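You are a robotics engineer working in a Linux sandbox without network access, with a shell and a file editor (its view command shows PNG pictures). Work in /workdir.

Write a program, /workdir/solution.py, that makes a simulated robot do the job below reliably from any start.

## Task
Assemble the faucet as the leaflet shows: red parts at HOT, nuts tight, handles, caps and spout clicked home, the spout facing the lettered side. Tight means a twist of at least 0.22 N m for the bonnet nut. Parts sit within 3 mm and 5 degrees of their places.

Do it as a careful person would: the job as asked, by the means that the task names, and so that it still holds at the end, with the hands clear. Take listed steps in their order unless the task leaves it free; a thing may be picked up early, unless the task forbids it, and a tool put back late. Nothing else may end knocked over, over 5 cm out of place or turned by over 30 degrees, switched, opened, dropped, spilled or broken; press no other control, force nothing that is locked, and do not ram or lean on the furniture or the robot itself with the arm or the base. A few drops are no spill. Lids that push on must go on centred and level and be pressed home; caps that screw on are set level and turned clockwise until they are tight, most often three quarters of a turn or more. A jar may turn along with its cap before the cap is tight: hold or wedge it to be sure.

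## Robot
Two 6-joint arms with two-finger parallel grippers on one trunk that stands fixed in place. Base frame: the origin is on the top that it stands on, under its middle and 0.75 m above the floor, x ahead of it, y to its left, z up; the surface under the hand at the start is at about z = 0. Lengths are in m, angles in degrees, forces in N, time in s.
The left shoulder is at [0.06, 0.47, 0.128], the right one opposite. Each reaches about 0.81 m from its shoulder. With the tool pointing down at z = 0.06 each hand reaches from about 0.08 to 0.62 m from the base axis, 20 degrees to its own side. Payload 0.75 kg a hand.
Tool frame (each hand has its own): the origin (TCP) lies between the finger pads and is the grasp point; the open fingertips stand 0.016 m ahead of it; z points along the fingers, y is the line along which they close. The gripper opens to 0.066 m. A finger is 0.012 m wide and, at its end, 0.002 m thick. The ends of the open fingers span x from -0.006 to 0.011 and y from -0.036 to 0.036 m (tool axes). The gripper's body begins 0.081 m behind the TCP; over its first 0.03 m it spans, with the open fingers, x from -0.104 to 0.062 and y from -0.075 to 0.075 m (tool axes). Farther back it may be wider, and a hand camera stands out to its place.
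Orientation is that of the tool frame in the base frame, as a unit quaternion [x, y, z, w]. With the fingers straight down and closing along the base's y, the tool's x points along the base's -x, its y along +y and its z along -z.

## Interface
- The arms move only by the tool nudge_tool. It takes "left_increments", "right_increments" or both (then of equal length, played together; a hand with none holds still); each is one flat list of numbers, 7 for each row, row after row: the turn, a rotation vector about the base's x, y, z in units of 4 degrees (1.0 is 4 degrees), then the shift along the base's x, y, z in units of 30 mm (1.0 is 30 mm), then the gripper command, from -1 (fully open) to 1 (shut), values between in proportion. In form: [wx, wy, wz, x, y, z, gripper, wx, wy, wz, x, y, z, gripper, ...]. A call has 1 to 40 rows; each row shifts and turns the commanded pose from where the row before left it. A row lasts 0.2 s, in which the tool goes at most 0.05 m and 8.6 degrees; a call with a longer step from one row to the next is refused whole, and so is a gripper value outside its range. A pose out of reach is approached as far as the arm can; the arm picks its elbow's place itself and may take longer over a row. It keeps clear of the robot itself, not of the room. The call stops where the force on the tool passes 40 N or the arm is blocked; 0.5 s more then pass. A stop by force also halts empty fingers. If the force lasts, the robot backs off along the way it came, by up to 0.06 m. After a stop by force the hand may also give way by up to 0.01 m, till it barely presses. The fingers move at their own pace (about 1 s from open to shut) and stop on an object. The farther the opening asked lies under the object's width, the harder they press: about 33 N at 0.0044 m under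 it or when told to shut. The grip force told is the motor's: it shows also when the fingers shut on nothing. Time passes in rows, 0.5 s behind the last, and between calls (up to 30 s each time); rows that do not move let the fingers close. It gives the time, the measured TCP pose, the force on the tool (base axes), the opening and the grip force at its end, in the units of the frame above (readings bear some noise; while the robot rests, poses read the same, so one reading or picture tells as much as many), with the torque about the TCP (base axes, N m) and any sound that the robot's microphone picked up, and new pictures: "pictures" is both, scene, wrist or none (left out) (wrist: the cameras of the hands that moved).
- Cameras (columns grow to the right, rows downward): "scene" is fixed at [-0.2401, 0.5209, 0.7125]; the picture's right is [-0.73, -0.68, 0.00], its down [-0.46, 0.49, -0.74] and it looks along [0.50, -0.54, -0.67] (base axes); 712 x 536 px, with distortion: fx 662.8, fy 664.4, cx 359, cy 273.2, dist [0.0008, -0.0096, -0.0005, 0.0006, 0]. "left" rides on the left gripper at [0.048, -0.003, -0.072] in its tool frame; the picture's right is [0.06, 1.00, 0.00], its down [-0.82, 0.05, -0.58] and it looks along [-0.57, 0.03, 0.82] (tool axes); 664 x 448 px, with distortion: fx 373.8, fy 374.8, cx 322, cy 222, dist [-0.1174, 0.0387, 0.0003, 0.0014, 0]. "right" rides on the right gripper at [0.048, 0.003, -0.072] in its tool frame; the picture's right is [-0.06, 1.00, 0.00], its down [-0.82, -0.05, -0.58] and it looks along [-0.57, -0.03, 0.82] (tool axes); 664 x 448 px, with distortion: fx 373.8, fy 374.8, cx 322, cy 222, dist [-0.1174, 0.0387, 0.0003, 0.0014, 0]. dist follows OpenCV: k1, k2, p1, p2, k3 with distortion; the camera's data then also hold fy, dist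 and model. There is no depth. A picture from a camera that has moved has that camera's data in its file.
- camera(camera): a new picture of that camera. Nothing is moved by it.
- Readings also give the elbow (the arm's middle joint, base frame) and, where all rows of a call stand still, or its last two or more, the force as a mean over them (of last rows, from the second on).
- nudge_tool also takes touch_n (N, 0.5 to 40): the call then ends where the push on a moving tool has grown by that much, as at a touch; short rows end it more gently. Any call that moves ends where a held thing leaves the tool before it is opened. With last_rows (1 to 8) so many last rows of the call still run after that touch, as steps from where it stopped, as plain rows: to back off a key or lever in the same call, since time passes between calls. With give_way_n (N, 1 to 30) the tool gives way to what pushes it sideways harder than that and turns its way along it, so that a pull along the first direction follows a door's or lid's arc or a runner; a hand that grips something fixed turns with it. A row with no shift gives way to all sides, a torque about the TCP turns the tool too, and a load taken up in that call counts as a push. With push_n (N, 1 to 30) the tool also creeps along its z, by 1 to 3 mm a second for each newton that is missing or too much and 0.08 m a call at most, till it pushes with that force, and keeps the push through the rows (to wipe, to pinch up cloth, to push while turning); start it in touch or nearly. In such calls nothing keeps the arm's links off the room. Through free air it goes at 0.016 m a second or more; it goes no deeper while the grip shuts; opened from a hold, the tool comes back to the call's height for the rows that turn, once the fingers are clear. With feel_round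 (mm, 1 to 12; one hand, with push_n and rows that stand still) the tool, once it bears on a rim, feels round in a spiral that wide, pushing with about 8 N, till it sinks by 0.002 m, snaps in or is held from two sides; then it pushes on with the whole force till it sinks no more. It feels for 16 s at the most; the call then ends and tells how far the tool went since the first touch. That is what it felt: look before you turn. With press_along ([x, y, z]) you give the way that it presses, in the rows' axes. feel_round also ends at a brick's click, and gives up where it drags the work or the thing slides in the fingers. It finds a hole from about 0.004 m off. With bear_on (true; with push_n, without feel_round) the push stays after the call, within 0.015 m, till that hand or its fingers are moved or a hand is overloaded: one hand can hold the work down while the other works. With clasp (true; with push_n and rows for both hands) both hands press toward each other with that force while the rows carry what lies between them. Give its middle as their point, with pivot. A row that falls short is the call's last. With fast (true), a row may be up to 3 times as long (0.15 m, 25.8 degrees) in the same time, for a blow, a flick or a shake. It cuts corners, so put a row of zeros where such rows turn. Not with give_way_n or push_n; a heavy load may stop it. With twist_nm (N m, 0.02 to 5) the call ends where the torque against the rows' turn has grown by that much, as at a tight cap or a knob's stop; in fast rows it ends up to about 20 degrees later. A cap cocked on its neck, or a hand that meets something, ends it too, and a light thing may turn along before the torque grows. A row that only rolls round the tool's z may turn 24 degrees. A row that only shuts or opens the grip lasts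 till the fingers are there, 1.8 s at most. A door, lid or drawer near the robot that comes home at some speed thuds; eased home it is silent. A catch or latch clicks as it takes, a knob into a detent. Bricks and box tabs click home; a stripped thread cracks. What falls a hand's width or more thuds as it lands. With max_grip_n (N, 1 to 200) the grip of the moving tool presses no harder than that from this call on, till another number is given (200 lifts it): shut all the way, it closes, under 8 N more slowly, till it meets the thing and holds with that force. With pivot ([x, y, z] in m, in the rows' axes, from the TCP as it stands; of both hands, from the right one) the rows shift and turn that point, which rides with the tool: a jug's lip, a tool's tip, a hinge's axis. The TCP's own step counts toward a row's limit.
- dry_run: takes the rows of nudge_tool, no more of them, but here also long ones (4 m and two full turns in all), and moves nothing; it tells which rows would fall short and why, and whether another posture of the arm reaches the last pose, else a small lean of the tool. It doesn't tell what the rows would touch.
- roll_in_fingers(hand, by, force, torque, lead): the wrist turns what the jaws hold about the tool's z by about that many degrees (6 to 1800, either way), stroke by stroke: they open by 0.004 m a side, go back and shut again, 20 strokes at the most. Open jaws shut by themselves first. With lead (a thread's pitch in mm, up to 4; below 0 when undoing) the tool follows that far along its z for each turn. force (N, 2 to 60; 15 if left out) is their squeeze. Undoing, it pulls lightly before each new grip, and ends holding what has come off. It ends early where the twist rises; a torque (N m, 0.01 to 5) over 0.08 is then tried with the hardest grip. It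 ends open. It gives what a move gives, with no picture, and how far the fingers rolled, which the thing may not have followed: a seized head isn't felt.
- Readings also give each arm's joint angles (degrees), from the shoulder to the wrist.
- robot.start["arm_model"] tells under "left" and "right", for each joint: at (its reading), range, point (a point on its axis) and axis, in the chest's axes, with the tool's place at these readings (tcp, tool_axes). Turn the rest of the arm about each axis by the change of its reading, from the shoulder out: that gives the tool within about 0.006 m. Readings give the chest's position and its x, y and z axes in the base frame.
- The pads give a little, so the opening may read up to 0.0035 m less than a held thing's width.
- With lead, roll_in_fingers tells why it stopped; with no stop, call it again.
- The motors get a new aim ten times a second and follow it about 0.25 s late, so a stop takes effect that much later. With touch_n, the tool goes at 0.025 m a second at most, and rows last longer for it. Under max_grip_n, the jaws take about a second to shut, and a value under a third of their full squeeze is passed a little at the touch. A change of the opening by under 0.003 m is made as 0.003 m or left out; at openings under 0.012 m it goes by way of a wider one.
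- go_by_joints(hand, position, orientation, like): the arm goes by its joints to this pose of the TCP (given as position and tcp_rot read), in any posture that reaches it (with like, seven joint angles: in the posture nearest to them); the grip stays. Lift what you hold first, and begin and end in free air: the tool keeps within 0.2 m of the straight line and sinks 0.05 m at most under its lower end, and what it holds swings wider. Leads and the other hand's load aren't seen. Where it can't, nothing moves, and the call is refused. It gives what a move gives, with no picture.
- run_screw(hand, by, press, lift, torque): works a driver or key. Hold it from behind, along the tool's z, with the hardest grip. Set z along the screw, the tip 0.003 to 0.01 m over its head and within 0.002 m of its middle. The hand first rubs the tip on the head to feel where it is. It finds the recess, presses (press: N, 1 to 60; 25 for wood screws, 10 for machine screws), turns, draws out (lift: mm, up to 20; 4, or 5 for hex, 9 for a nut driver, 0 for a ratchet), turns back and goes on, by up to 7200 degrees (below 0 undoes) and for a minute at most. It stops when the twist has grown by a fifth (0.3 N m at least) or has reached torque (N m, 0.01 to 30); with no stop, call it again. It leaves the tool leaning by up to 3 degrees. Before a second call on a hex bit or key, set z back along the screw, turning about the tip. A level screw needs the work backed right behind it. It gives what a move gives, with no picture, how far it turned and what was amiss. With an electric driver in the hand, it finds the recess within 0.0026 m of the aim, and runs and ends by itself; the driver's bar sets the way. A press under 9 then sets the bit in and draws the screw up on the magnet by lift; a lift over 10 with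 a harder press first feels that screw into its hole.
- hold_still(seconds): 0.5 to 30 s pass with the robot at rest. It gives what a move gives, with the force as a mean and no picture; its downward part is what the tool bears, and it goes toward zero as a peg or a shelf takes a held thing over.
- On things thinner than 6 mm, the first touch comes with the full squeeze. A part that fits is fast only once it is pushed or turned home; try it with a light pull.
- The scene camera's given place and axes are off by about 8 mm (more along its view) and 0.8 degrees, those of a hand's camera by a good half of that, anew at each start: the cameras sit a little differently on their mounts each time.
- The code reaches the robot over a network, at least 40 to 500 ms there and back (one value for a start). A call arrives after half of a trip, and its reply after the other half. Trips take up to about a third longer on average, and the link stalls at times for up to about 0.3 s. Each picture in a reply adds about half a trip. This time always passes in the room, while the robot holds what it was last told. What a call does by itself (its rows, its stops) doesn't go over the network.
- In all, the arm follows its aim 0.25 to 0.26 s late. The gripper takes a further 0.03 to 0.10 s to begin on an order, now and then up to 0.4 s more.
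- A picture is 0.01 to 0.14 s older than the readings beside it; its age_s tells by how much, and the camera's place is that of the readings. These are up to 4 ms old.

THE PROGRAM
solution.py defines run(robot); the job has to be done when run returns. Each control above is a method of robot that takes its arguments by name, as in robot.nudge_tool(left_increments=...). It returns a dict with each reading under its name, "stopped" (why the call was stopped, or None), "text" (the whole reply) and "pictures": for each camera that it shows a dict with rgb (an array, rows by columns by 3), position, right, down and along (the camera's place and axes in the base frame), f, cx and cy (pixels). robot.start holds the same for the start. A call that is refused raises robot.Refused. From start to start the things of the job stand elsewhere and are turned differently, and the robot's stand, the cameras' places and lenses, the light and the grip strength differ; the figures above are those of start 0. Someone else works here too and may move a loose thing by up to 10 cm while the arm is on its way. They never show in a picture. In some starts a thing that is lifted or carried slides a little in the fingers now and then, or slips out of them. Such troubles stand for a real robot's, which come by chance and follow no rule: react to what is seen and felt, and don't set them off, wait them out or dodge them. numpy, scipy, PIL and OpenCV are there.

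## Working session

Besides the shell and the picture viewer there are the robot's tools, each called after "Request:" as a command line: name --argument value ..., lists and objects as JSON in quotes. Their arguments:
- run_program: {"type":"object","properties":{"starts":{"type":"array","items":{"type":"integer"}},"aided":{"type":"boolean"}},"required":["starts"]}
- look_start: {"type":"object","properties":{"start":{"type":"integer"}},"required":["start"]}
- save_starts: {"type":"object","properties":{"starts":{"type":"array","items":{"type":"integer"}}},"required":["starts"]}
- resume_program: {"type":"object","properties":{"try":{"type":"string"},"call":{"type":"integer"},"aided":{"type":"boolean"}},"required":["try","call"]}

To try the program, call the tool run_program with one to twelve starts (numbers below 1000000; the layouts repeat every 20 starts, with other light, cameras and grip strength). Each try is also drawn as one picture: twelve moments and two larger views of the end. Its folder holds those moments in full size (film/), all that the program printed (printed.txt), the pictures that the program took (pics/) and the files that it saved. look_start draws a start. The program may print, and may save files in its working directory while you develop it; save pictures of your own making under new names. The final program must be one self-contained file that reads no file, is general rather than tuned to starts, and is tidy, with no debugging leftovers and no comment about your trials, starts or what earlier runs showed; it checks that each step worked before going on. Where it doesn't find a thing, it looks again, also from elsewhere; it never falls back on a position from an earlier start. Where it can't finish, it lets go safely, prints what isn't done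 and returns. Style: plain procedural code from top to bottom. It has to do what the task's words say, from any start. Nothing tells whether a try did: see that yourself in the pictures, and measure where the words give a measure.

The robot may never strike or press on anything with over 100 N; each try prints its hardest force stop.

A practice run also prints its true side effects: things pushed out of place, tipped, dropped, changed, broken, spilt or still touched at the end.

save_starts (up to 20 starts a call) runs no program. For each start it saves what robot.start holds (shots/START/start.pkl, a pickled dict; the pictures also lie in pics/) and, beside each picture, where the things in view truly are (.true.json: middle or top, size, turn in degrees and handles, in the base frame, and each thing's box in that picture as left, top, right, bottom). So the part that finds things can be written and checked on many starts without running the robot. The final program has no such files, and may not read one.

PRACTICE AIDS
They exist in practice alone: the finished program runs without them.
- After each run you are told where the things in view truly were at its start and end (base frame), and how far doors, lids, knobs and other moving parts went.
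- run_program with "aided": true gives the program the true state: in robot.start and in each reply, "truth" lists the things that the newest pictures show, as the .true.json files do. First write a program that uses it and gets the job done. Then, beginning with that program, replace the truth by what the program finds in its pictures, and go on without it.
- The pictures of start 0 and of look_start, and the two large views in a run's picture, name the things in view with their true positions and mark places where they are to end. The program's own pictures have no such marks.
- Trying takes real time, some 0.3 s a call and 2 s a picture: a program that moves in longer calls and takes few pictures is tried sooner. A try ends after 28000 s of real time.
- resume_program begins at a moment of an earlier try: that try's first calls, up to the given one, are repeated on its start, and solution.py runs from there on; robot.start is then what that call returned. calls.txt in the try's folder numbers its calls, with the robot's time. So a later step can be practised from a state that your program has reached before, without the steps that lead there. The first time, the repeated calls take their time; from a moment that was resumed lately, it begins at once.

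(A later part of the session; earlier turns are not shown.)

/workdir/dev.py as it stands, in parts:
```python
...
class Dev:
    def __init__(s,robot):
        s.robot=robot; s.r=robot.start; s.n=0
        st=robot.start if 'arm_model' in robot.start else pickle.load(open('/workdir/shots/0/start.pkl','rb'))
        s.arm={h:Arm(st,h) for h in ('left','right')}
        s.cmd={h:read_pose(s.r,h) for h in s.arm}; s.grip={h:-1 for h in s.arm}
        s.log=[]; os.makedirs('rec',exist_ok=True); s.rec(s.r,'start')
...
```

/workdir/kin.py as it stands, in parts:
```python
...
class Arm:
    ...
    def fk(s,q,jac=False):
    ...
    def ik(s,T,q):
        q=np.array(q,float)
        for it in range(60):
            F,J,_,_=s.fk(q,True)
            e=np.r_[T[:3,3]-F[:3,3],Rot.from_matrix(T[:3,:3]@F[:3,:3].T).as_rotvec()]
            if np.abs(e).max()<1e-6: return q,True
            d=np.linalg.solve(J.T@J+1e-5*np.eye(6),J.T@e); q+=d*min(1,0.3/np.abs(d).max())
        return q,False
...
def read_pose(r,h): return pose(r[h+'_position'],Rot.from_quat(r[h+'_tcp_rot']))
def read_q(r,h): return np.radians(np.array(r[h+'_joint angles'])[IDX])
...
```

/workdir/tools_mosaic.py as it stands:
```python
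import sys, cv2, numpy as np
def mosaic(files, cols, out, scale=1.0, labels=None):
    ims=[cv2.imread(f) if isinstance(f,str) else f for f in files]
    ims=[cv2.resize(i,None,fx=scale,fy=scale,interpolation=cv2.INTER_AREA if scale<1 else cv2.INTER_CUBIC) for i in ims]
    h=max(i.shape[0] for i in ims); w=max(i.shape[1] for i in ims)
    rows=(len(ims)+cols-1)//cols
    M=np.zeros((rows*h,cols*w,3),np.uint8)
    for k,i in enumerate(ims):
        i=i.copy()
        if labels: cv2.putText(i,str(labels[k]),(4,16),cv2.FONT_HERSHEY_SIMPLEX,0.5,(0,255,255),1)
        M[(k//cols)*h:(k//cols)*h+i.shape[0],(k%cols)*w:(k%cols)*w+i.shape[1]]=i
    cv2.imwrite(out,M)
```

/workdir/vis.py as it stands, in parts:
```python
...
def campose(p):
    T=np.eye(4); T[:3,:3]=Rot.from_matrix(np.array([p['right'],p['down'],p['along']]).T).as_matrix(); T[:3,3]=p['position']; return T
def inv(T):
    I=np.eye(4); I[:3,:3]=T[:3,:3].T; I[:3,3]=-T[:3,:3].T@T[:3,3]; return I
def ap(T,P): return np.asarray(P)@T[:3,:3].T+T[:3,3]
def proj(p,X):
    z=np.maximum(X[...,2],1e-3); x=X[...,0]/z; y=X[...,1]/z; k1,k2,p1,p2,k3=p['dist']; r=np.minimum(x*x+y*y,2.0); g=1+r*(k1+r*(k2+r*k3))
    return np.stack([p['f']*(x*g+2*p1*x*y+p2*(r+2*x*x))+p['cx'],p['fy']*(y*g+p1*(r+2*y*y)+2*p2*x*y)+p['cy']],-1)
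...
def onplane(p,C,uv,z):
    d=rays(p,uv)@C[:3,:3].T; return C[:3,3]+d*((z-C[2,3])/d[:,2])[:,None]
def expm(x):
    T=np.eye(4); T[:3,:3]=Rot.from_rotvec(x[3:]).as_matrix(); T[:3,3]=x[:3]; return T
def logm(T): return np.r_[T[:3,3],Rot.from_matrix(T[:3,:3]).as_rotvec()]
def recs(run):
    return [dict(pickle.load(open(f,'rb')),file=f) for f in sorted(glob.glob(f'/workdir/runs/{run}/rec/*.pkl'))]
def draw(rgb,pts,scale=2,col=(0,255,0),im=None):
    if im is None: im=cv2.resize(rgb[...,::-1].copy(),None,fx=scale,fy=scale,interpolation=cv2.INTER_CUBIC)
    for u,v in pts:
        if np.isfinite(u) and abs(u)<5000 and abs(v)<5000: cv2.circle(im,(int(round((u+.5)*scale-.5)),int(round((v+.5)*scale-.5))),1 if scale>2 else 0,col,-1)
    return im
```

View /workdir/tmp/a.png

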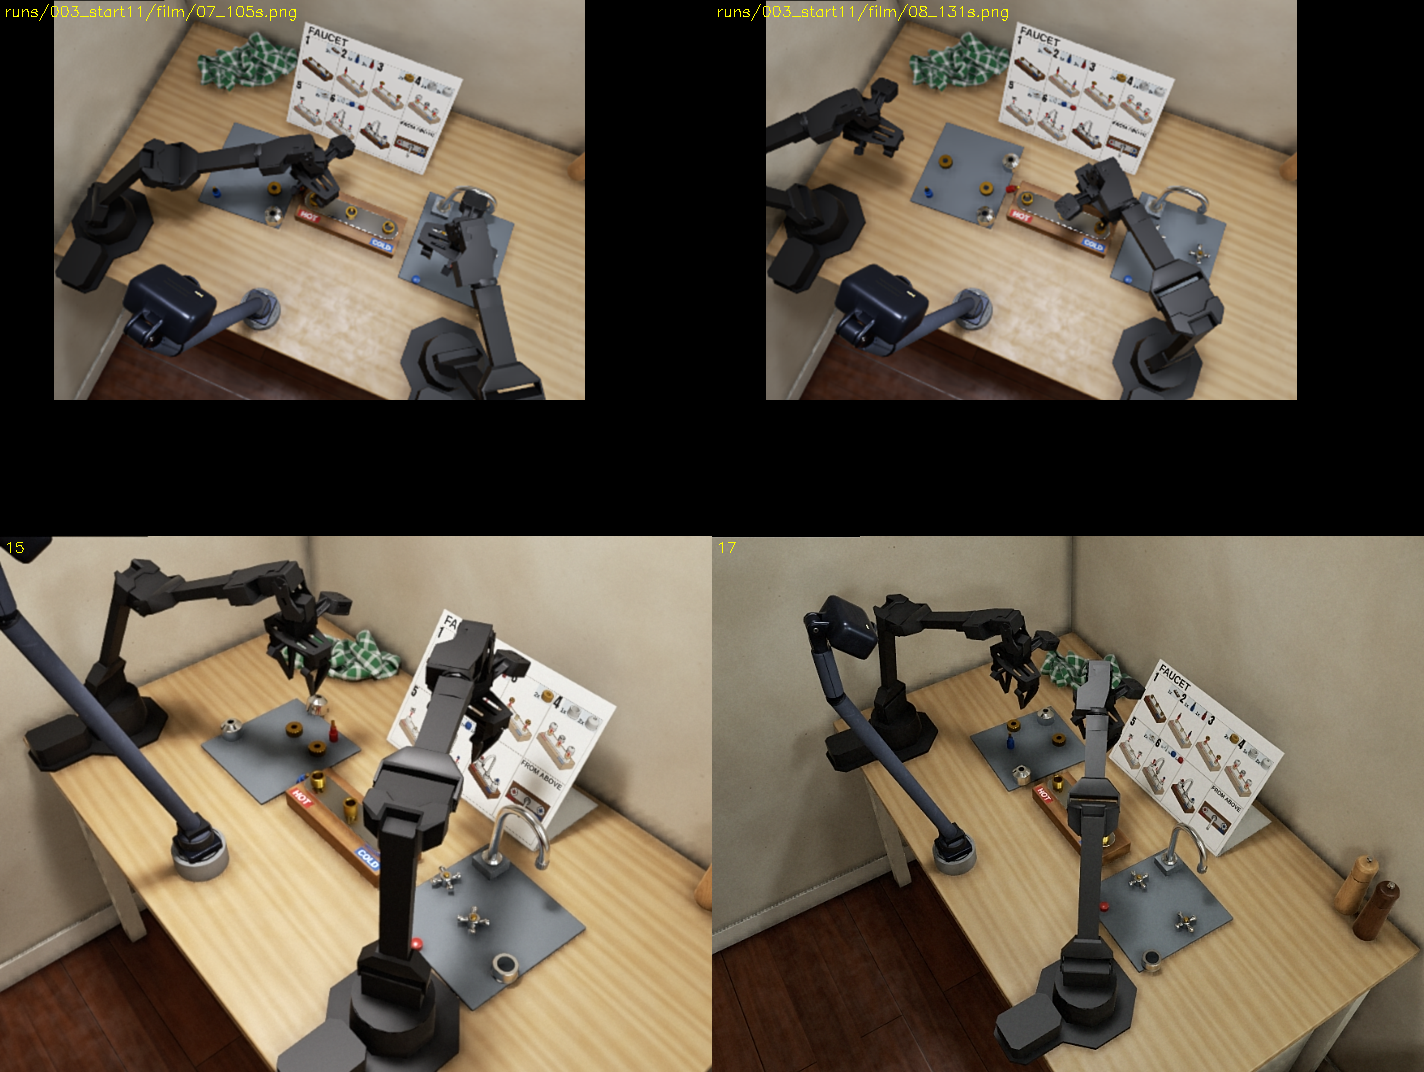

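```bash
cd /workdir
python3 - <<'E'
from vis import *
import numpy as np, json
np.set_printoptions(precision=4,suppress=True,linewidth=170)
p=json.load(open('runs/002_start0/pics/010_right.json')); C=campose(p)
def un(uv): return np.array([663,447])-(np.array(uv,float)-[664,0])
print(onplane(p,C,un([(760,377),(860,374),(858,407),(752,411),(1118,358),(1218,349),(1230,383),(1123,394),(737,422),(1241,392)]),0.035)-[0.26,-0.02,0])
print(onplane(p,C,un([(797,299),(980,285),(1170,281),(953,285),(1008,285),(962,285),(999,285)]),0.08)-[0.26,-0.02,0])
a=cv2.imread('runs/002_start0/pics/012_right.png')[::-1,::-1][130:430,230:480]
b=cv2.imread('runs/002_start0/pics/027_left.png')[::-1,::-1][150:450,230:480]
c=cv2.imread('runs/002_start0/pics/013_right.png')[::-1,::-1][150:450,200:450]
from tools_mosaic import mosaic
mosaic([a,b,c],3,'tmp/a.png',2.6)
E
```

```text
[[-0.0209  0.1366  0.035 ]
 [-0.0216  0.0779  0.035 ]
 [-0.0391  0.0767  0.035 ]
 [-0.0391  0.1359  0.035 ]
 [-0.0234 -0.0668  0.035 ]
 [-0.0248 -0.1265  0.035 ]
 [-0.044  -0.1262  0.035 ]
 [-0.0428 -0.0651  0.035 ]
 [-0.0444  0.1427  0.035 ]
 [-0.0493 -0.1305  0.035 ]]
[[ 0.0043  0.0984  0.08  ]
 [ 0.0057  0.0063  0.08  ]
 [-0.0006 -0.0885  0.08  ]
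 [ 0.0068  0.0197  0.08  ]
 [ 0.0046 -0.0074  0.08  ]
 [ 0.0064  0.0152  0.08  ]
 [ 0.005  -0.003   0.08  ]]
```

View /workdir/tmp/a.png

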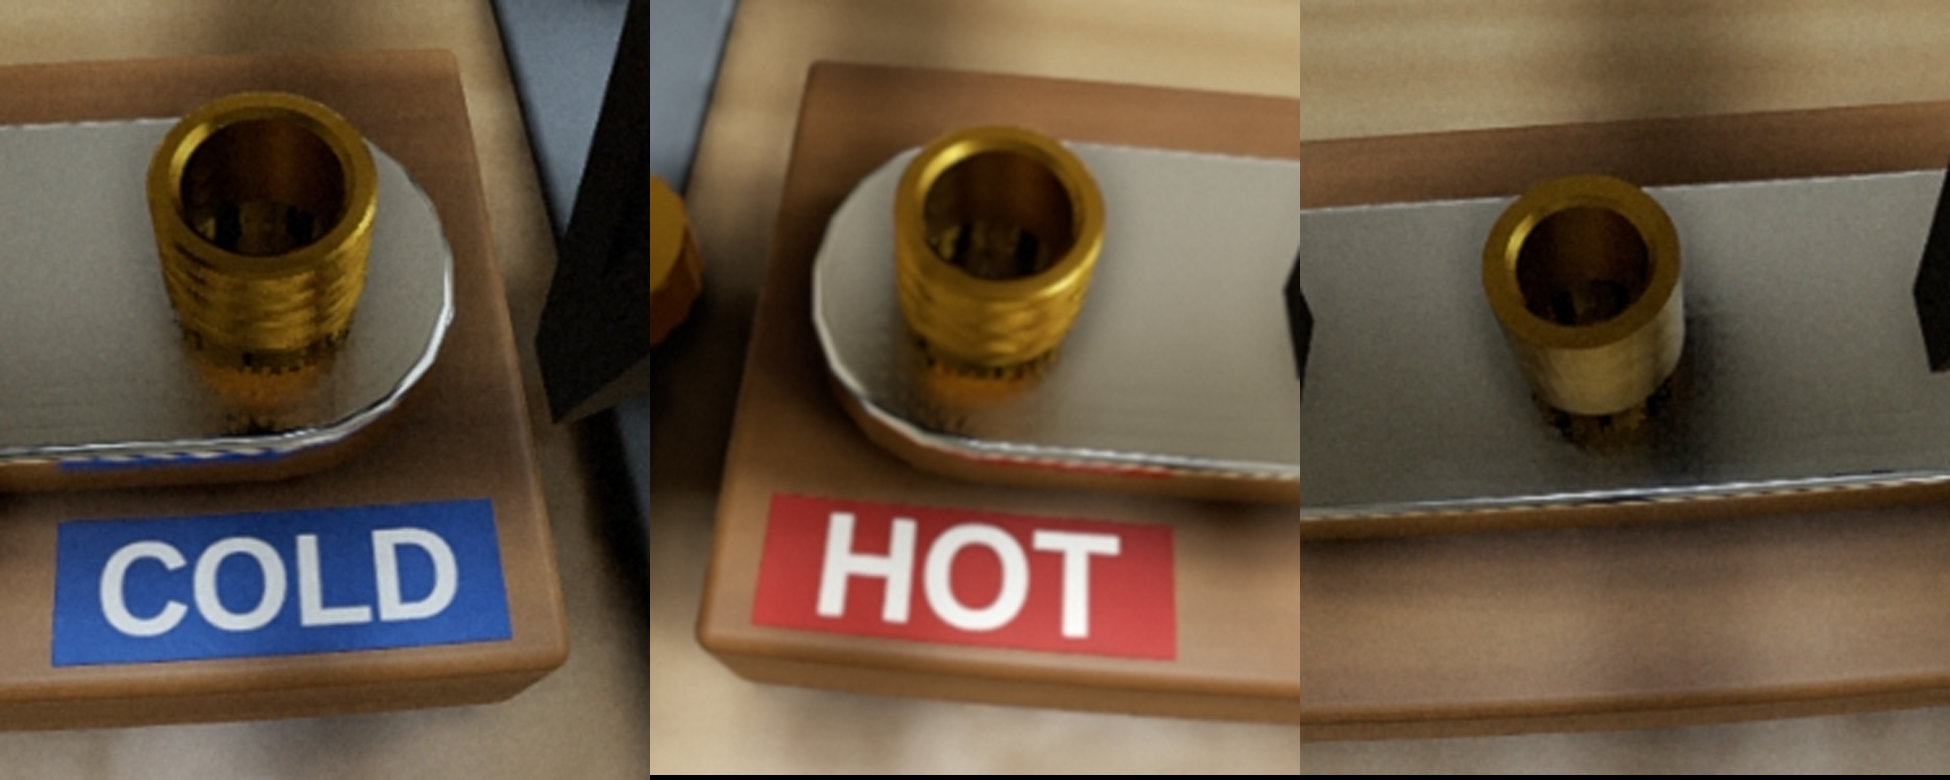

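```bash
cd /workdir; cat > bodyfit.py <<'E'
from vis import *
from scipy.optimize import least_squares
np.set_printoptions(precision=4,suppress=True,linewidth=170)
def prep(p):
    if 'lab' not in p:
        f=cv2.GaussianBlur(p['rgb'].astype(np.float32)/255,(0,0),0.8)
        p['lab']=cv2.cvtColor(f,cv2.COLOR_RGB2Lab)
        dark=(cv2.GaussianBlur(p['lab'][...,0],(0,0),1.5)<np.float32(24))&(np.hypot(p['lab'][...,1],p['lab'][...,2])<14)
        dark=cv2.morphologyEx(dark.astype(np.uint8),cv2.MORPH_OPEN,np.ones((7,7),np.uint8))
        n,l,st,_=cv2.connectedComponentsWithStats(dark)
        p['hid']=cv2.dilate(np.isin(l,[i for i in range(1,n) if st[i,4]>6000]).astype(np.uint8),np.ones((9,9),np.uint8))
    return p
def sample(img,uv):
    sh=uv.shape[:-1]; m=uv.reshape(sh[0],-1,2).astype(np.float32)
    return cv2.remap(img,m[...,0],m[...,1],cv2.INTER_LINEAR,borderMode=cv2.BORDER_REPLICATE).reshape(sh+img.shape[2:])
def seg(a,b,n,out):
    a=np.array(a,float);b=np.array(b,float); s=(np.arange(n)+.5)/n
    return a+s[:,None]*(b-a),np.tile((b-a)/np.linalg.norm(b-a),(n,1)),np.tile(out,(n,1))
def ring(c,r,n):
    a=np.arange(n)*2*np.pi/n; o=np.c_[np.cos(a),np.sin(a),0*a]
    return np.array(c)+r*o,np.c_[-o[:,1],o[:,0],0*a],o
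D0=dict(zb=0.036,lx0=-0.051,lx1=-0.031,ly0=0.072,ly1=0.134,pw=0.03,zp=0.048,s=0.1,Ro=0.0145,Ri=0.0105,zi=0.079,Rc=0.0135,Rci=0.009,zc=0.076,zci=0.075,zt=0.0795,Rn=0.0115,Rcn=0.010,bw=0.0545,bl=0.1395)
def body(D):
    M=[]
    for sg,w in ((1,(0,-0.8,0.6)),(-1,(0,0,1))):
        x0,x1,y0,y1,z=D['lx0'],D['lx1'],sg*D['ly0'],sg*D['ly1'],D['zb']
        for a,b,n,o in (((x0,y0),(x0,y1),16,(-1,0,0)),((x1,y0),(x1,y1),16,(1,0,0)),((x0,y0),(x1,y0),6,(0,-sg,0)),((x0,y1),(x1,y1),6,(0,sg,0))):
            M.append(seg((*a,z),(*b,z),n,o)+(w,'all','label'))
    bw,bl=D['bw'],D['bl']
    for sg in (1,-1):
        M.append(seg((sg*bw,-.13,D['zb']-.0005),(sg*bw,.13,D['zb']-.0005),40,(sg,0,0))+((0.8,-0.6,0),'far','block'))
        M.append(seg((-.048,sg*bl,D['zb']-.0005),(.048,sg*bl,D['zb']-.0005),16,(0,sg,0))+((0.8,-0.6,0),'far','block'))
        M.append(seg((sg*D['pw'],-.08,D['zp']),(sg*D['pw'],.08,D['zp']),30,(sg,0,0))+((0,0.7,0.7),'far','plate'))
        M.append(ring((0,sg*D['s'],D['zt']),D['Ro'],32)+((0,0,-1),'far','ro'))
        M.append(ring((0,sg*D['s'],D['zi']),D['Ri'],32)+((0.7,0,0.7),'far','ri'))
        M.append(ring((0,sg*D['s'],0.08),D['Rn'],32)+((0.7,0,0.7),'near','rn'))
    M.append(ring((0,0,D['zc']),D['Rc'],32)+((0,0,-1),'far','rc'))
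    M.append(ring((0,0,D['zci']),D['Rci'],32)+((0.7,0,0.7),'far','rci'))
    M.append(ring((0,0,D['zc']),D['Rcn'],32)+((0.7,0,0.7),'near','rcn'))
    P,Tn,O=[np.concatenate([m[i] for m in M]) for i in range(3)]
    W=np.concatenate([np.tile(m[3],(len(m[0]),1)) for m in M]); K=np.concatenate([[m[4]]*len(m[0]) for m in M]); N=np.concatenate([[m[5]]*len(m[0]) for m in M])
    return P,Tn,O,W,K,N
def measure(p,T,M,reach):
    P,Tn,O,W,K,N=M; c=inv(T)[:3,3]; v=c-P; v/=np.linalg.norm(v,axis=1)[:,None]; fc=(v*O).sum(1)
    ok=(K=='all')|((K=='far')&(fc<-0.02))|((K=='near')&(fc>0.05))
    X=ap(T,P); uv=proj(p,X); t=proj(p,ap(T,P+1e-4*Tn))-uv; t/=np.linalg.norm(t,axis=1)[:,None]+1e-12; n=np.c_[-t[:,1],t[:,0]]
    n*=np.sign(((proj(p,ap(T,P+1e-4*O))-uv)*n).sum(1))[:,None]
    ok&=(X[:,2]>0.02)&(uv[:,0]>4)&(uv[:,0]<659)&(uv[:,1]>4)&(uv[:,1]<443)&(np.abs(X[:,:2]).max(1)<1.2*X[:,2])
    i=np.where(ok)[0]; i=i[p['hid'][uv[i,1].astype(int),uv[i,0].astype(int)]==0]
    s=np.arange(-reach-1,reach+1.01,0.5)
    g=uv[i,None,None]+s[None,:,None,None]*n[i,None,None]+np.array([-1.5,0,1.5])[None,None,:,None]*t[i,None,None]
    pr=(sample(p['lab'],g).mean(2)*W[i,None]).sum(-1); d=(pr[:,2:]-pr[:,:-2]); s=s[1:-1]
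    d2=d*np.exp(-0.5*(s/reach)**2); k=d2[:,1:-1].argmax(1)+1; r=np.arange(len(i))
    a,b,cc=d[r,k-1],d[r,k],d[r,k+1]; good=(b>=a)&(b>=cc)&(b>1.2)
    off=s[k]+0.25*(a-cc)/np.minimum(a-2*b+cc,-1e-6)
    return i[good],(uv[i]+off[:,None]*n[i])[good],n[i][good],b[good]
def fitpose(p,T,M,T0,reaches=(14,10,7,5,4,3,3)):
    for reach in reaches:
        i,e,n,b=measure(p,T,M,reach); P=M[0][i]
        def res(x):
            Tx=expm(x)@T
            return np.r_[((proj(p,ap(Tx,P))-e)*n).sum(1),logm(Tx@inv(T0))/[.02,.02,.02,.1,.1,.1]*0.5]
        x=least_squares(res,np.zeros(6),loss='cauchy',f_scale=max(0.5,reach/6),x_scale=0.01,max_nfev=15).x; r=res(x)[:-6]; T=expm(x)@T
    return T,(np.abs(r)<1).sum(),len(r)
def labels(p):
    L=p['lab']; out=[]
    for sg,m in ((1,(L[...,1]>30)&(L[...,1]>1.2*L[...,2])),(-1,L[...,2]<-18)):
        m=cv2.morphologyEx(m.astype(np.uint8),cv2.MORPH_CLOSE,np.ones((3,3),np.uint8))
        for c in cv2.findContours(m,cv2.RETR_EXTERNAL,cv2.CHAIN_APPROX_NONE)[0]:
            if cv2.contourArea(c)>300: out.append((sg,cv2.convexHull(c)[:,0]))
    return out
def init(p,B,D):
    C=inv(B)@campose(p); best=[]
    for sg,c in labels(p):
        q=onplane(p,C,c,D['zb'])[:,:2]; (cx,cy),(w,h),a=cv2.minAreaRect((q*1000).astype(np.float32))
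        if w>h: w,h,a=h,w,a+90
        if 52<h<75 and 15<w<27 and np.hypot(cx+41,cy-sg*103)<50: best.append((sg,np.array([cx,cy])/1000,(a+90)%180-90))
    if not best: return None
    a=np.radians(np.mean([b[2] for b in best])); G=expm(np.r_[0,0,0,0,0,a])
    G[:2,3]=np.mean([b[1]-G[:2,:2]@[(D['lx0']+D['lx1'])/2,b[0]*(D['ly0']+D['ly1'])/2] for b in best],0)
    return inv(C)@G
def bodyT(d):
    t=[t for t in d['truth'] if t['name']=='faucet body'][0]; return expm(np.r_[t['centre'][:2],0,0,0,np.radians(t['yaw']+90)])
E
cat > fit1.py <<'E'
from bodyfit import *
V=[]
for run in ['003_start0','003_start2','003_start6','003_start11']:
    R=recs(run); B=bodyT(R[0])
    for d in R[1:]:
        for h,p in d['pictures'].items():
            prep(p); T=init(p,B,D0)
            if T is not None: V.append(dict(run=run,h=h,p=p,T=T,T0=inv(campose(p))@B,B=B,d={k:v for k,v in d.items() if k!='pictures'}))
print(len(V)); D=dict(D0); keys=[k for k in D if k not in('bl',)]
for it in range(5):
    M=body(D)
    for v in V: v['T'],v['in'],v['n']=fitpose(v['p'],v['T'],M,v['T0'],(14,10,7,5,4,3) if it<2 else (5,3))
    G=[v for v in V if v['in']>0.55*v['n'] and v['in']>100]; print(len(G),np.mean([v['in']/v['n'] for v in V]))
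    dP=[(body(dict(D,**{k:D[k]+1e-4}))[0]-M[0])/1e-4 for k in keys]
    H=np.eye(len(keys))*1e4; g=np.zeros(len(keys))
    for v in G:
        i,e,n,b=measure(v['p'],v['T'],M,5 if it<2 else 3); f=lambda T,P:((proj(v['p'],ap(T,P))-e)*n).sum(1); r=f(v['T'],M[0][i])
        w=1/(1+(r/(2 if it<2 else 0.7))**2)
        Jp=np.array([(f(expm(1e-6*x)@v['T'],M[0][i])-r)/1e-6 for x in np.eye(6)]).T; Jd=np.array([(f(v['T'],M[0][i]+1e-6*d[i])-r)/1e-6 for d in dP]).T
        A=np.linalg.inv(Jp.T*w@Jp+np.eye(6)*10); S=Jd.T*w@Jp
        H+=Jd.T*w@Jd-S@A@S.T; g+=Jd.T*w@r-S@A@(Jp.T*w@r)
    x=-np.linalg.solve(H,g)
    for k,a in zip(keys,x): D[k]+=a
    print({k:round(float(a)*1000,2) for k,a in D.items()})
for v in V: v['p'].pop('lab'); v['p'].pop('hid')
pickle.dump((V,D),open('tmp/views.pkl','wb'))
from tools_mosaic import mosaic
ims=[]
for v in V[::len(V)//4][:4]:
    prep(v['p']); i,e,n,b=measure(v['p'],v['T'],body(D),3); ims.append(draw(v['p']['rgb'],proj(v['p'],ap(v['T'],body(D)[0][i])),3))
mosaic(ims,2,'tmp/a.png',0.45)
E
time python3 fit1.py
```

```text
136
69 0.8611271735807527
{'zb': 37.7, 'lx0': -51.01, 'lx1': -31.5, 'ly0': 71.92, 'ly1': 133.25, 'pw': 29.04, 'zp': 50.86, 's': 100.33, 'Ro': 14.07, 'Ri': 10.49, 'zi': 78.97, 'Rc': 14.01, 'Rci': 9.29, 'zc': 77.06, 'zci': 76.1, 'zt': 79.76, 'Rn': 11.44, 'Rcn': 10.0, 'bw': 54.56, 'bl': 139.5}
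92 0.8860458300885847
{'zb': 39.62, 'lx0': -51.07, 'lx1': -31.67, 'ly0': 71.91, 'ly1': 132.78, 'pw': 28.16, 'zp': 54.04, 's': 100.66, 'Ro': 13.89, 'Ri': 10.52, 'zi': 79.1, 'Rc': 14.07, 'Rci': 9.47, 'zc': 78.87, 'zci': 77.67, 'zt': 79.89, 'Rn': 11.44, 'Rcn': 10.1, 'bw': 54.58, 'bl': 139.5}
101 0.8963825088168339
{'zb': 40.79, 'lx0': -51.09, 'lx1': -31.71, 'ly0': 71.85, 'ly1': 132.56, 'pw': 28.01, 'zp': 55.26, 's': 100.88, 'Ro': 13.92, 'Ri': 10.63, 'zi': 79.08, 'Rc': 14.03, 'Rci': 9.37, 'zc': 79.89, 'zci': 78.64, 'zt': 79.8, 'Rn': 11.49, 'Rcn': 10.27, 'bw': 54.59, 'bl': 139.5}
103 0.9008068220073998
{'zb': 42.0, 'lx0': -51.1, 'lx1': -31.76, 'ly0': 71.81, 'ly1': 132.39, 'pw': 27.87, 'zp': 56.53, 's': 101.12, 'Ro': 13.99, 'Ri': 10.75, 'zi': 78.94, 'Rc': 14.0, 'Rci': 9.35, 'zc': 80.86, 'zci': 79.55, 'zt': 79.65, 'Rn': 11.56, 'Rcn': 10.36, 'bw': 54.6, 'bl': 139.5}
111 0.9089147354312374
{'zb': 43.17, 'lx0': -51.09, 'lx1': -31.77, 'ly0': 71.76, 'ly1': 132.22, 'pw': 27.76, 'zp': 57.72, 's': 101.31, 'Ro': 14.07, 'Ri': 10.88, 'zi': 78.95, 'Rc': 13.98, 'Rci': 9.34, 'zc': 81.77, 'zci': 80.43, 'zt': 79.49, 'Rn': 11.6, 'Rcn': 10.4, 'bw': 54.59, 'bl': 139.5}
real	0m20.694s
user	0m20.282s
sys	0m0.802s
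```

View /workdir/tmp/a.png

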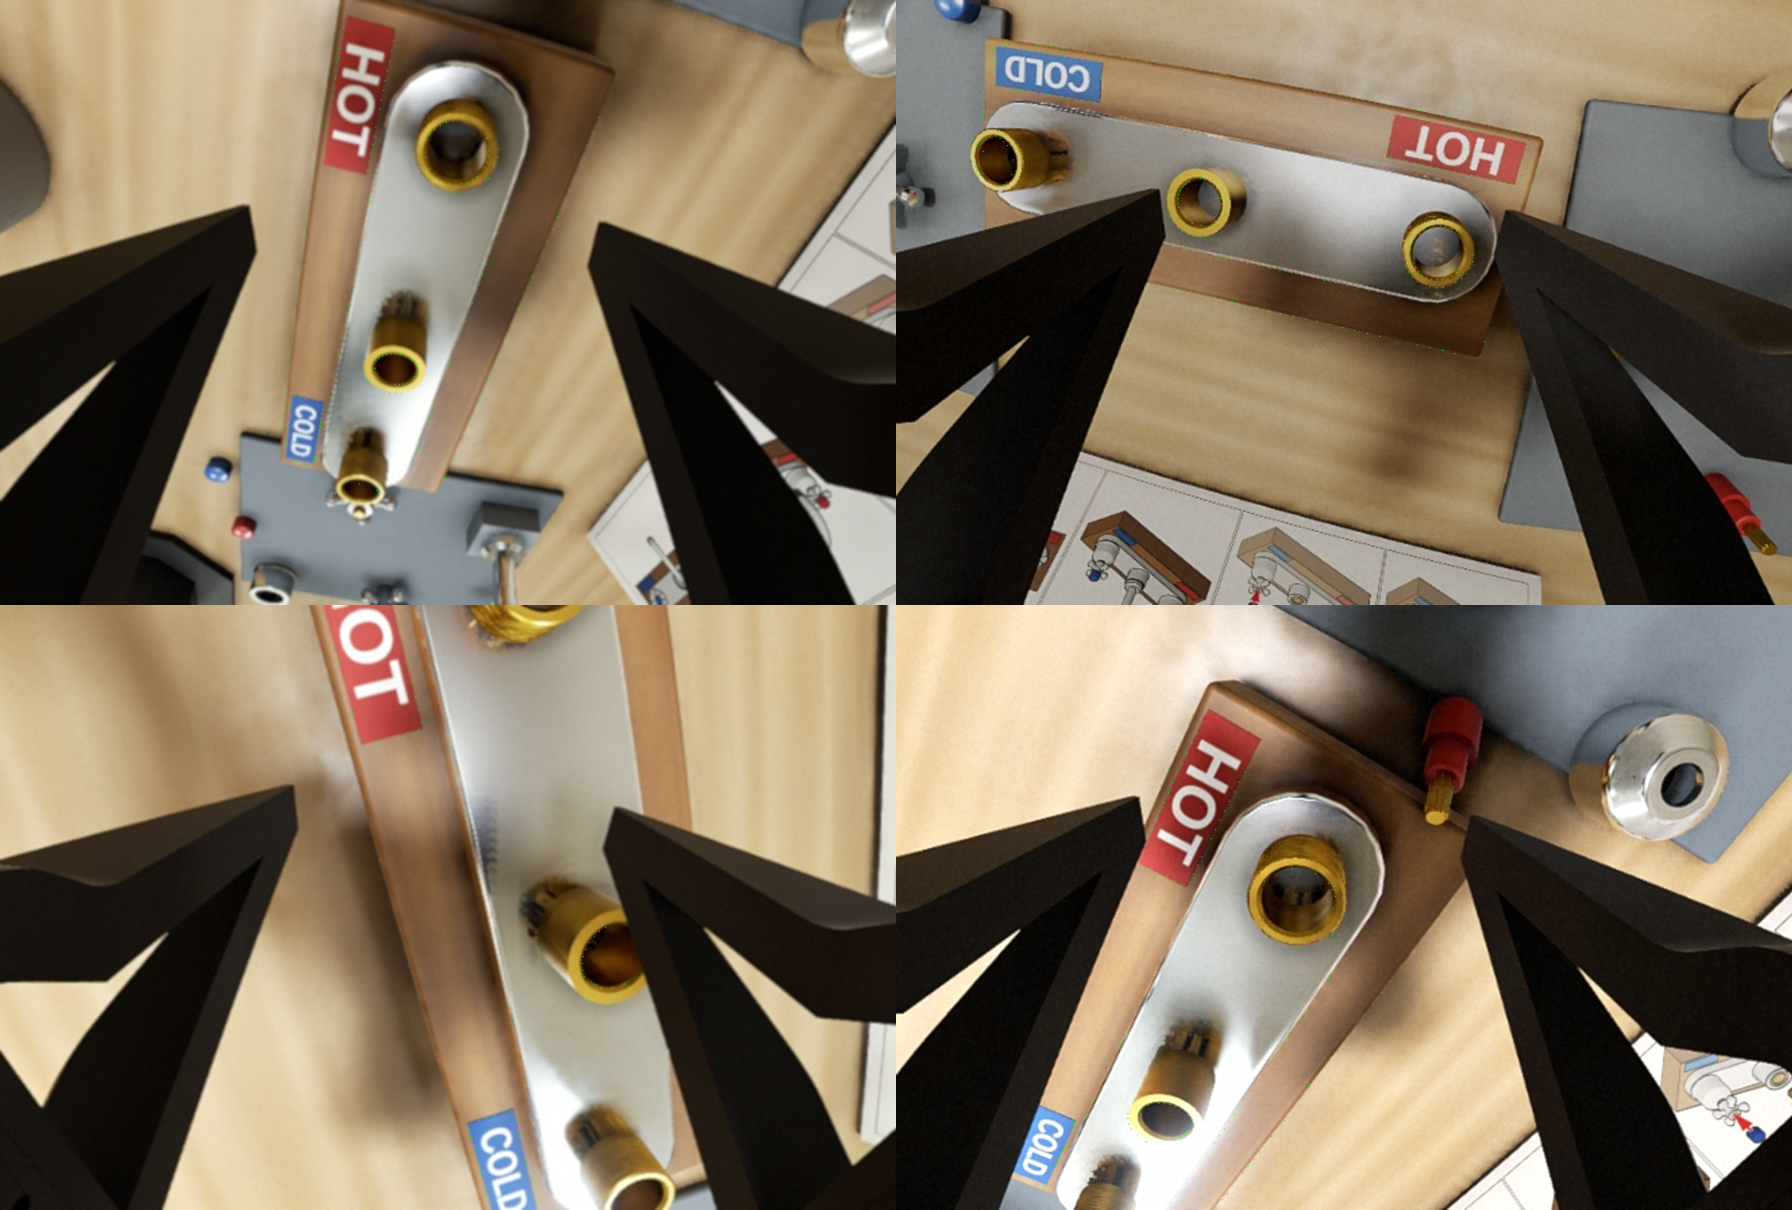

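```bash
cd /workdir; sed -i "s/M.append(ring((0,sg\*D\['s'\],0.08),D\['Rn'\]/M.append(ring((0,sg*D['s'],D['zt']),D['Rn']/" bodyfit.py
sed -i "s/^D0=.*/D0=dict(zb=0.0415,lx0=-0.051,lx1=-0.0318,ly0=0.0717,ly1=0.132,pw=0.0277,zp=0.056,s=0.1016,Ro=0.0141,Ri=0.0109,zi=0.0755,Rc=0.014,Rci=0.0093,zc=0.08,zci=0.0786,zt=0.0765,Rn=0.0116,Rcn=0.0104,bw=0.0545,bl=0.1395)/" bodyfit.py
sed -i "s/not in('bl',)/not in('bl','zc')/; s/range(5)/range(9)/; s/v\['in'\]>100/v['in']>80/" fit1.py; python3 fit1.py | tail -6
cat > fit2.py <<'E'
from bodyfit import *
from kin import *
V,D=pickle.load(open('tmp/views.pkl','rb'))
for run in ['003_start2']:
  for v in V:
    if v['run']!=run: continue
    Ct=v['B']@inv(v['T']); Cr=campose(v['p']); q=np.degrees(read_q(v['d'],v['h']))
    print(v['h'][0],v['in'],v['n'],q.round(0),((Ct[:3,3]-Cr[:3,3])*1000).round(1),Rot.from_matrix(Ct[:3,:3]@Cr[:3,:3].T).as_rotvec(degrees=True).round(1))
E
python3 fit2.py
```

```text
134 0.9730768965030308
{'zb': 41.84, 'lx0': -51.03, 'lx1': -31.79, 'ly0': 71.59, 'ly1': 131.82, 'pw': 27.48, 'zp': 56.53, 's': 101.72, 'Ro': 14.35, 'Ri': 10.39, 'zi': 74.47, 'Rc': 13.93, 'Rci': 9.31, 'zc': 80.0, 'zci': 78.62, 'zt': 75.67, 'Rn': 11.36, 'Rcn': 10.43, 'bw': 54.49, 'bl': 139.5}
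134 0.9721442121691046
{'zb': 41.84, 'lx0': -51.03, 'lx1': -31.78, 'ly0': 71.59, 'ly1': 131.82, 'pw': 27.48, 'zp': 56.52, 's': 101.72, 'Ro': 14.35, 'Ri': 10.39, 'zi': 74.48, 'Rc': 13.93, 'Rci': 9.31, 'zc': 80.0, 'zci': 78.62, 'zt': 75.65, 'Rn': 11.35, 'Rcn': 10.43, 'bw': 54.49, 'bl': 139.5}
133 0.9733410048901566
{'zb': 41.84, 'lx0': -51.03, 'lx1': -31.78, 'ly0': 71.59, 'ly1': 131.82, 'pw': 27.49, 'zp': 56.51, 's': 101.72, 'Ro': 14.35, 'Ri': 10.39, 'zi': 74.49, 'Rc': 13.93, 'Rci': 9.3, 'zc': 80.0, 'zci': 78.64, 'zt': 75.66, 'Rn': 11.35, 'Rcn': 10.43, 'bw': 54.49, 'bl': 139.5}
l 311 313 [ 60.  30.  56.   1.  95. -20.] [4.8 6.7 4.1] [ 1.   2.8 -0. ]
l 112 122 [ 65.  49.  32.  -5. 112.  52.] [7.3 7.1 5.9] [0.9 3.1 0.2]
l 99 101 [55. 26. 72. 14. 74. 96.] [ 8.1 10.   5.1] [-0.7  3.7 -0.1]
l 207 211 [65. 30. 55.  1. 94. 23.] [5.7 7.1 4.9] [1.2 3.  0.1]
l 199 213 [ 62.  36.  38.   9. 102.  62.] [7.2 9.3 4.9] [ 0.6  3.1 -0.9]
l 268 282 [58. 36. 44. 17. 97. 67.] [7.4 9.3 5.6] [ 0.1  3.1 -0.9]
l 80 80 [64. 30. 68. -0. 83. 64.] [7.  8.1 5.2] [0.6 3.3 0.6]
l 206 210 [ 64.  47.  30.   4. 102.  57.] [7.6 8.6 5.6] [ 0.8  3.1 -0.6]
l 269 284 [56. 26. 60. 14. 90. 64.] [6.5 9.2 5. ] [-0.1  3.3 -0.6]
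l 207 227 [60. 23. 60.  1. 98.  9.] [5.3 6.9 3.8] [ 0.8  3.1 -0.2]
l 153 158 [62. 40. 43.  4. 95. 59.] [7.6 8.  5.7] [ 0.6  3.4 -0.3]
l 170 179 [ 64.  23.  60.   5.  90. 108.] [6.5 9.6 3.5] [ 0.2  3.3 -0.3]
l 118 118 [65. 34. 56. -0. 90. 86.] [6.7 7.4 4.6] [0.9 3.2 0.5]
l 225 230 [58. 32. 62.  3. 94. -6.] [6.  6.4 5.4] [0.8 3.1 0.3]
l 221 232 [48. 20. 72. 26. 88. 66.] [7.4 8.6 6.4] [-0.7  3.4 -0.6]
l 168 169 [ 67.  41.  37.  -1. 101. 118.] [7.  8.5 3. ] [ 0.7  3.1 -0.1]
l 145 145 [65. 38. 49.  3. 91. 53.] [7.7 7.5 5.7] [ 1.   3.4 -0.1]
r 178 180 [61. 10. 88.  0. 82. 49.] [0.2 6.7 1.1] [ 2.4  0.8 -1.9]
r 136 138 [ 54.   2. 105.  -0.  69.  57.] [1.8 5.3 2.3] [ 2.6  0.4 -2.2]
r 122 127 [ 48.  21.  79.  12.  88. 101.] [ 5.  -2.5  2.2] [ 2.9  0.4 -2.2]
r 127 128 [58.  5. 86.  0. 90. 28.] [-1.7  6.8  0.2] [ 2.7  0.9 -1.5]
r 268 281 [ 63.  14.  76. -19.  90. -66.] [-11.5   2.   -5.1] [ 2.4  0.8 -1. ]
r 115 118 [52. 26. 72. 12. 84. 77.] [6.  0.8 2.3] [ 2.7  0.8 -2.2]
r 199 203 [60.  6. 83.  0. 92. 30.] [-2.1  7.7  0.4] [ 2.5  0.9 -1.5]
r 172 173 [ 59.  -4. 102.  -2.  70.  93.] [1.9 1.1 3.5] [ 2.8  0.8 -1.7]
r 130 142 [ 46.  15.  89.  23.  67. 122.] [ 3.9 -7.3  2.3] [ 2.8  0.3 -2.6]
r 110 111 [ 49.   3. 104.   5.  66.  89.] [ 4.1 -1.   3.4] [ 2.9  0.2 -2.2]
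r 225 230 [62.  8. 83. -1. 90. 22.] [-4.1  8.  -0.7] [ 2.4  0.8 -1.5]
r 160 162 [ 62.  16.  82.  -1.  83. 112.] [ 2.9 -0.3  1.7] [ 2.4  0.6 -2. ]
r 122 125 [ 44.  11.  82.  10. 101.  16.] [-0.9  8.8 -1.4] [ 2.1  0.1 -2. ]
r 166 184 [55. 22. 69.  7. 92. 68.] [3.3 3.2 1.4] [ 2.7  0.6 -1.8]
r 133 137 [58.  7. 92. -0. 82. 53.] [0.3 6.2 1.1] [ 2.5  0.5 -1.9]
r 160 168 [55. 14. 88. -0. 83. 86.] [3.3 2.8 1.1] [ 2.2  0.3 -2.2]
r 235 242 [ 48.   2.  94.   1.  86. -13.] [-5.3  7.7 -1.3] [ 2.7  0.3 -1.8]
r 88 94 [51. 15. 88. 10. 78. 18.] [ 0.  15.1  1.1] [ 2.3  0.5 -2.3]
```

```bash
cd /workdir; cat > fit3.py <<'E'
from bodyfit import *
from kin import *
V,D=pickle.load(open('tmp/views.pkl','rb')); M=body(D)
st=pickle.load(open('shots/0/start.pkl','rb')); A={h:Arm(st,h) for h in('left','right')}
import os
if not os.path.exists('tmp/views2.pkl'):
    for v in V:
        prep(v['p']); i,e,n,b=measure(v['p'],v['T'],M,3); f=lambda T:((proj(v['p'],ap(T,M[0][i]))-e)*n).sum(1); r=f(v['T']); w=1/(1+(r/.7)**2)
        J=np.array([(f(expm(1e-6*x)@v['T'])-r)/1e-6 for x in np.eye(6)]).T; v['H']=J.T*w@J
        for k in('lab','hid','rgb'): v['p'].pop(k)
    pickle.dump(V,open('tmp/views2.pkl','wb'))
V=pickle.load(open('tmp/views2.pkl','rb'))
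def grav(a,q):
    T,J,P,Ax=a.fk(q,True)
    ms=[(0.79,1,P[1]+0.7*(P[2]-P[1])),(0.32,2,P[2]+0.55*(P[3]-P[2])),(0.41,3,P[3]+0.5*(P[4]-P[3])),(0.115,4,P[4]+0.5*(P[5]-P[4])),(0.6,5,P[5]+0.1*(T[:3,3]-P[5]))]
    return np.array([sum(m*np.cross(c-P[j],[0,0,-9.81])@Ax[j] for m,k,c in ms if k>=j) for j in range(6)])
for v in V:
    a=A[v['h']]; Tr=read_pose(v['d'],v['h']); 
    v['q']=read_q(v['d'],v['h']); v['mount']=inv(Tr)@campose(v['p'])
for h in A:
    ms=[logm(v['mount']) for v in V if v['h']==h]; print(h,np.mean(ms,0),np.std(ms,0)); A[h].mount=expm(np.mean(ms,0))
for v in V:
    a=A[v['h']]; v['q']=a.ik(campose(v['p'])@inv(a.mount),v['q'])[0]; v['g']=grav(a,v['q'])
    v['dir']=np.clip((a.ik(v['d']['cmd'][v['h']],v['q'])[0]-v['q']),-1,1)
    v['S']=np.linalg.cholesky(np.linalg.inv(np.linalg.inv(v['H']+np.eye(6))*1.0+np.diag([1e-4]*3+[5e-4]*3)**2)).T
if __name__=='__main__':
  for mode in ('off','off+comp','off+comp+lash'):
    print('==',mode)
    for run in ['003_start0','003_start2','003_start6','003_start11']:
      for h in A:
        G=[v for v in V if v['run']==run and v['h']==h and v['in']>80 and v['in']>0.8*v['n']]; a=A[h]
        L=pickle.load(open(f'runs/{run}/log.pkl','rb'))
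        for v in G:
            k=[d['t'] for d in L].index(v['d']['t']); v['mv']=np.sign(v['q']-read_q(L[k-1],h))
        def res(x,raw=False):
            out=[]
            for v in G:
                q=v['q']+x[:6]+('comp' in mode)*x[12:18]*v['g']+('lash' in mode)*x[18:24]*v['mv']
                C=a.fk(q)@a.mount@expm(x[6:12]); E=inv(C)@v['B']@expm(np.r_[x[24:26],0,0,0,x[26]])@inv(v['T'])
                out.append(np.r_[ap(E,[0,0,0.15])-[0,0,0.15],logm(E)[3:]] if raw else v['S']@logm(E))
            if raw: return np.array(out)
            return np.r_[np.ravel(out),x[:6]/0.04,x[6:9]/0.004,x[9:12]/0.008,x[12:18]/0.02,x[18:24]/0.01,x[24:26]/0.0004,x[26]/0.005]
        s=least_squares(res,np.zeros(27),x_scale=0.01,loss='soft_l1'); x=s.x; r=res(x,True)
        print(run[4:],h[0],len(G),'cost %.0f'%s.cost,'rms mm',(r[:,:3].std(0)*1e3).round(2),'off',np.degrees(x[:6]).round(1),'mnt',(x[6:9]*1e3).round(1),np.degrees(x[9:12]).round(1),*(['c',np.degrees(x[13:17]).round(2)] if 'comp' in mode else []),*(['l',np.degrees(x[18:24]).round(2)] if 'lash' in mode else []))
E
time python3 fit3.py
```

```text
left [ 0.0475 -0.0028 -0.0706 -0.4908 -0.4617  1.4591] [0.0004 0.0004 0.0002 0.0013 0.0015 0.0011]
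right [ 0.0475  0.0029 -0.0715 -0.4693 -0.4982  1.574 ] [0.0002 0.0002 0.0002 0.0013 0.0013 0.0011]
== off
start0 l 12 cost 24 rms mm [0.13 0.22 0.25] off [-0.7 -0.1 -0.1  1.6  0.7  0.4] mnt [ 2.1 -1.6  0.1] [0.2 0.1 0. ]
start0 r 17 cost 42 rms mm [0.22 0.25 0.26] off [-1.  -0.2 -0.   3.3 -0.  -2.2] mnt [-4.6 -0.3 -5.6] [-0.9 -0.4 -0.3]
start2 l 16 cost 36 rms mm [0.19 0.26 0.25] off [-1.5 -0.4  0.4  2.4  1.9 -0.5] mnt [-0.3  1.7  0.1] [0.6 0.1 0.1]
start2 r 18 cost 121 rms mm [1.47 0.64 0.79] off [ 0.  -0.2  0.3  2.1 -1.9  0.9] mnt [3.8 4.9 2.7] [0.1 0.  0. ]
start6 l 15 cost 63 rms mm [0.23 0.46 0.26] off [-1.2 -0.3  0.2  3.9 -0.  -0.5] mnt [-3.2  3.3 -7.2] [-0.3 -0.2 -0.1]
start6 r 19 cost 176 rms mm [0.59 0.66 0.9 ] off [ 2.3  1.3 -0.6 -6.5 -0.6  1.3] mnt [-1.4 -0.3 -4.1] [-0.2 -0.2 -0. ]
start11 l 19 cost 60 rms mm [0.32 0.33 0.27] off [ 0.5  0.4 -0.5 -2.4  1.5  0.9] mnt [ 4.6  1.5 -4.5] [0.1 0.5 0.2]
start11 r 17 cost 78 rms mm [0.19 0.55 1.1 ] off [-0.9 -0.1  0.1 -0.2  2.   0.4] mnt [ 0.9 -3.8 -3.2] [-0.2  0.2  0.1]
== off+comp
start0 l 12 cost 23 rms mm [0.14 0.23 0.25] off [-0.7 -0.  -0.2  1.6  0.6  0.4] mnt [ 2.1 -1.3 -0.4] [0.2 0.1 0. ] c [ 0.    0.06 -0.28 -0.22]
start0 r 17 cost 40 rms mm [0.24 0.28 0.26] off [-1.1 -0.7  0.1  3.2 -0.1 -2.2] mnt [-4.6 -0.3 -5.3] [-0.8 -0.4 -0.3] c [ 0.03  0.06  0.27 -0.17]
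start2 l 16 cost 33 rms mm [0.21 0.25 0.25] off [-1.5 -0.2  0.2  2.3  1.8 -0.5] mnt [-0.3  2.1 -0.6] [0.5 0.1 0.1] c [-0.01  0.03 -0.42  0.06]
start2 r 18 cost 117 rms mm [1.45 0.61 0.79] off [-0.  -0.6 -0.4  2.1 -1.8  0.8] mnt [3.8 4.6 3.3] [0.1 0.  0. ] c [0.03 0.25 0.29 0.14]
start6 l 15 cost 60 rms mm [0.25 0.48 0.22] off [-1.2 -1.   0.5  3.9 -0.1 -0.4] mnt [-3.1  3.2 -7. ] [-0.2 -0.2 -0.1] c [ 0.07  0.04  0.31 -0.23]
start6 r 19 cost 171 rms mm [0.56 0.71 0.94] off [ 2.3  1.8 -0.4 -6.6 -0.6  1.3] mnt [-1.4  0.1 -4.7] [-0.2 -0.2 -0. ] c [-0.03 -0.15 -0.54  0.46]
start11 l 19 cost 53 rms mm [0.35 0.27 0.29] off [ 0.5  1.1 -1.  -2.4  1.5  0.8] mnt [ 4.6  2.3 -5.5] [0.1 0.5 0.2] c [-0.05  0.04 -0.66 -0.04]
start11 r 17 cost 64 rms mm [0.29 0.54 0.97] off [-0.6  0.6 -1.6 -0.3  2.   0.4] mnt [ 0.8 -4.1 -2.8] [-0.2  0.2  0.1] c [-0.06  0.36 -0.46 -0.22]
== off+comp+lash
start0 l 12 cost 21 rms mm [0.13 0.19 0.23] off [-0.7 -0.  -0.4  1.6  0.7  0.4] mnt [ 2.  -1.5  0.1] [0.2 0.2 0.1] c [-0.01  0.1  -0.01 -0.17] l [-0.    0.02 -0.    0.01 -0.01 -0.03]
start0 r 17 cost 36 rms mm [0.22 0.27 0.27] off [-1.  -0.8  0.3  3.2 -0.2 -2.1] mnt [-4.6 -0.2 -5.4] [-0.8 -0.4 -0.3] c [ 0.03  0.05  0.34 -0.11] l [ 0.01  0.01 -0.02  0.01  0.    0.01]
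start2 l 16 cost 28 rms mm [0.18 0.24 0.25] off [-1.4 -0.4 -0.2  2.3  1.8 -0.4] mnt [-0.3  1.9 -0.2] [0.5 0.1 0.1] c [ 0.    0.15 -0.45  0.09] l [ 0.02  0.    0.01  0.01  0.02 -0.03]
start2 r 18 cost 114 rms mm [1.42 0.63 0.79] off [-0.1 -0.8 -0.5  2.  -1.8  0.7] mnt [3.6 4.2 3.7] [0.1 0.  0. ] c [0.03 0.31 0.47 0.26] l [ 0.02  0.01 -0.01 -0.    0.   -0.01]
start6 l 15 cost 52 rms mm [0.19 0.44 0.24] off [-1.2 -1.4  0.6  3.8 -0.1 -0.2] mnt [-3.   2.9 -6.7] [-0.2 -0.2 -0.1] c [ 0.1   0.03  0.59 -0.02] l [ 0.04 -0.02 -0.02  0.05 -0.    0.02]
start6 r 19 cost 153 rms mm [0.58 0.62 0.93] off [ 2.4  1.4 -0.3 -6.7 -0.6  1.4] mnt [-1.5 -0.1 -4.4] [-0.2 -0.1  0. ] c [ 0.01 -0.12 -0.43  0.35] l [ 0.05 -0.06 -0.05  0.07 -0.03  0.04]
start11 l 19 cost 50 rms mm [0.34 0.22 0.3 ] off [ 0.5  1.  -0.9 -2.4  1.5  0.8] mnt [ 4.6  2.1 -5.3] [0.1 0.5 0.2] c [-0.04  0.06 -0.77  0.05] l [ 0.01  0.    0.01 -0.02  0.02 -0.  ]
start11 r 17 cost 59 rms mm [0.27 0.54 0.96] off [-0.6  0.6 -1.5 -0.4  2.   0.4] mnt [ 0.7 -3.9 -3.3] [-0.3  0.2  0.2] c [-0.06  0.33 -0.57 -0.19] l [-0.03 -0.03 -0.   -0.02  0.01  0.01]
real	0m37.995s
user	0m38.244s
sys	0m0.132s
```

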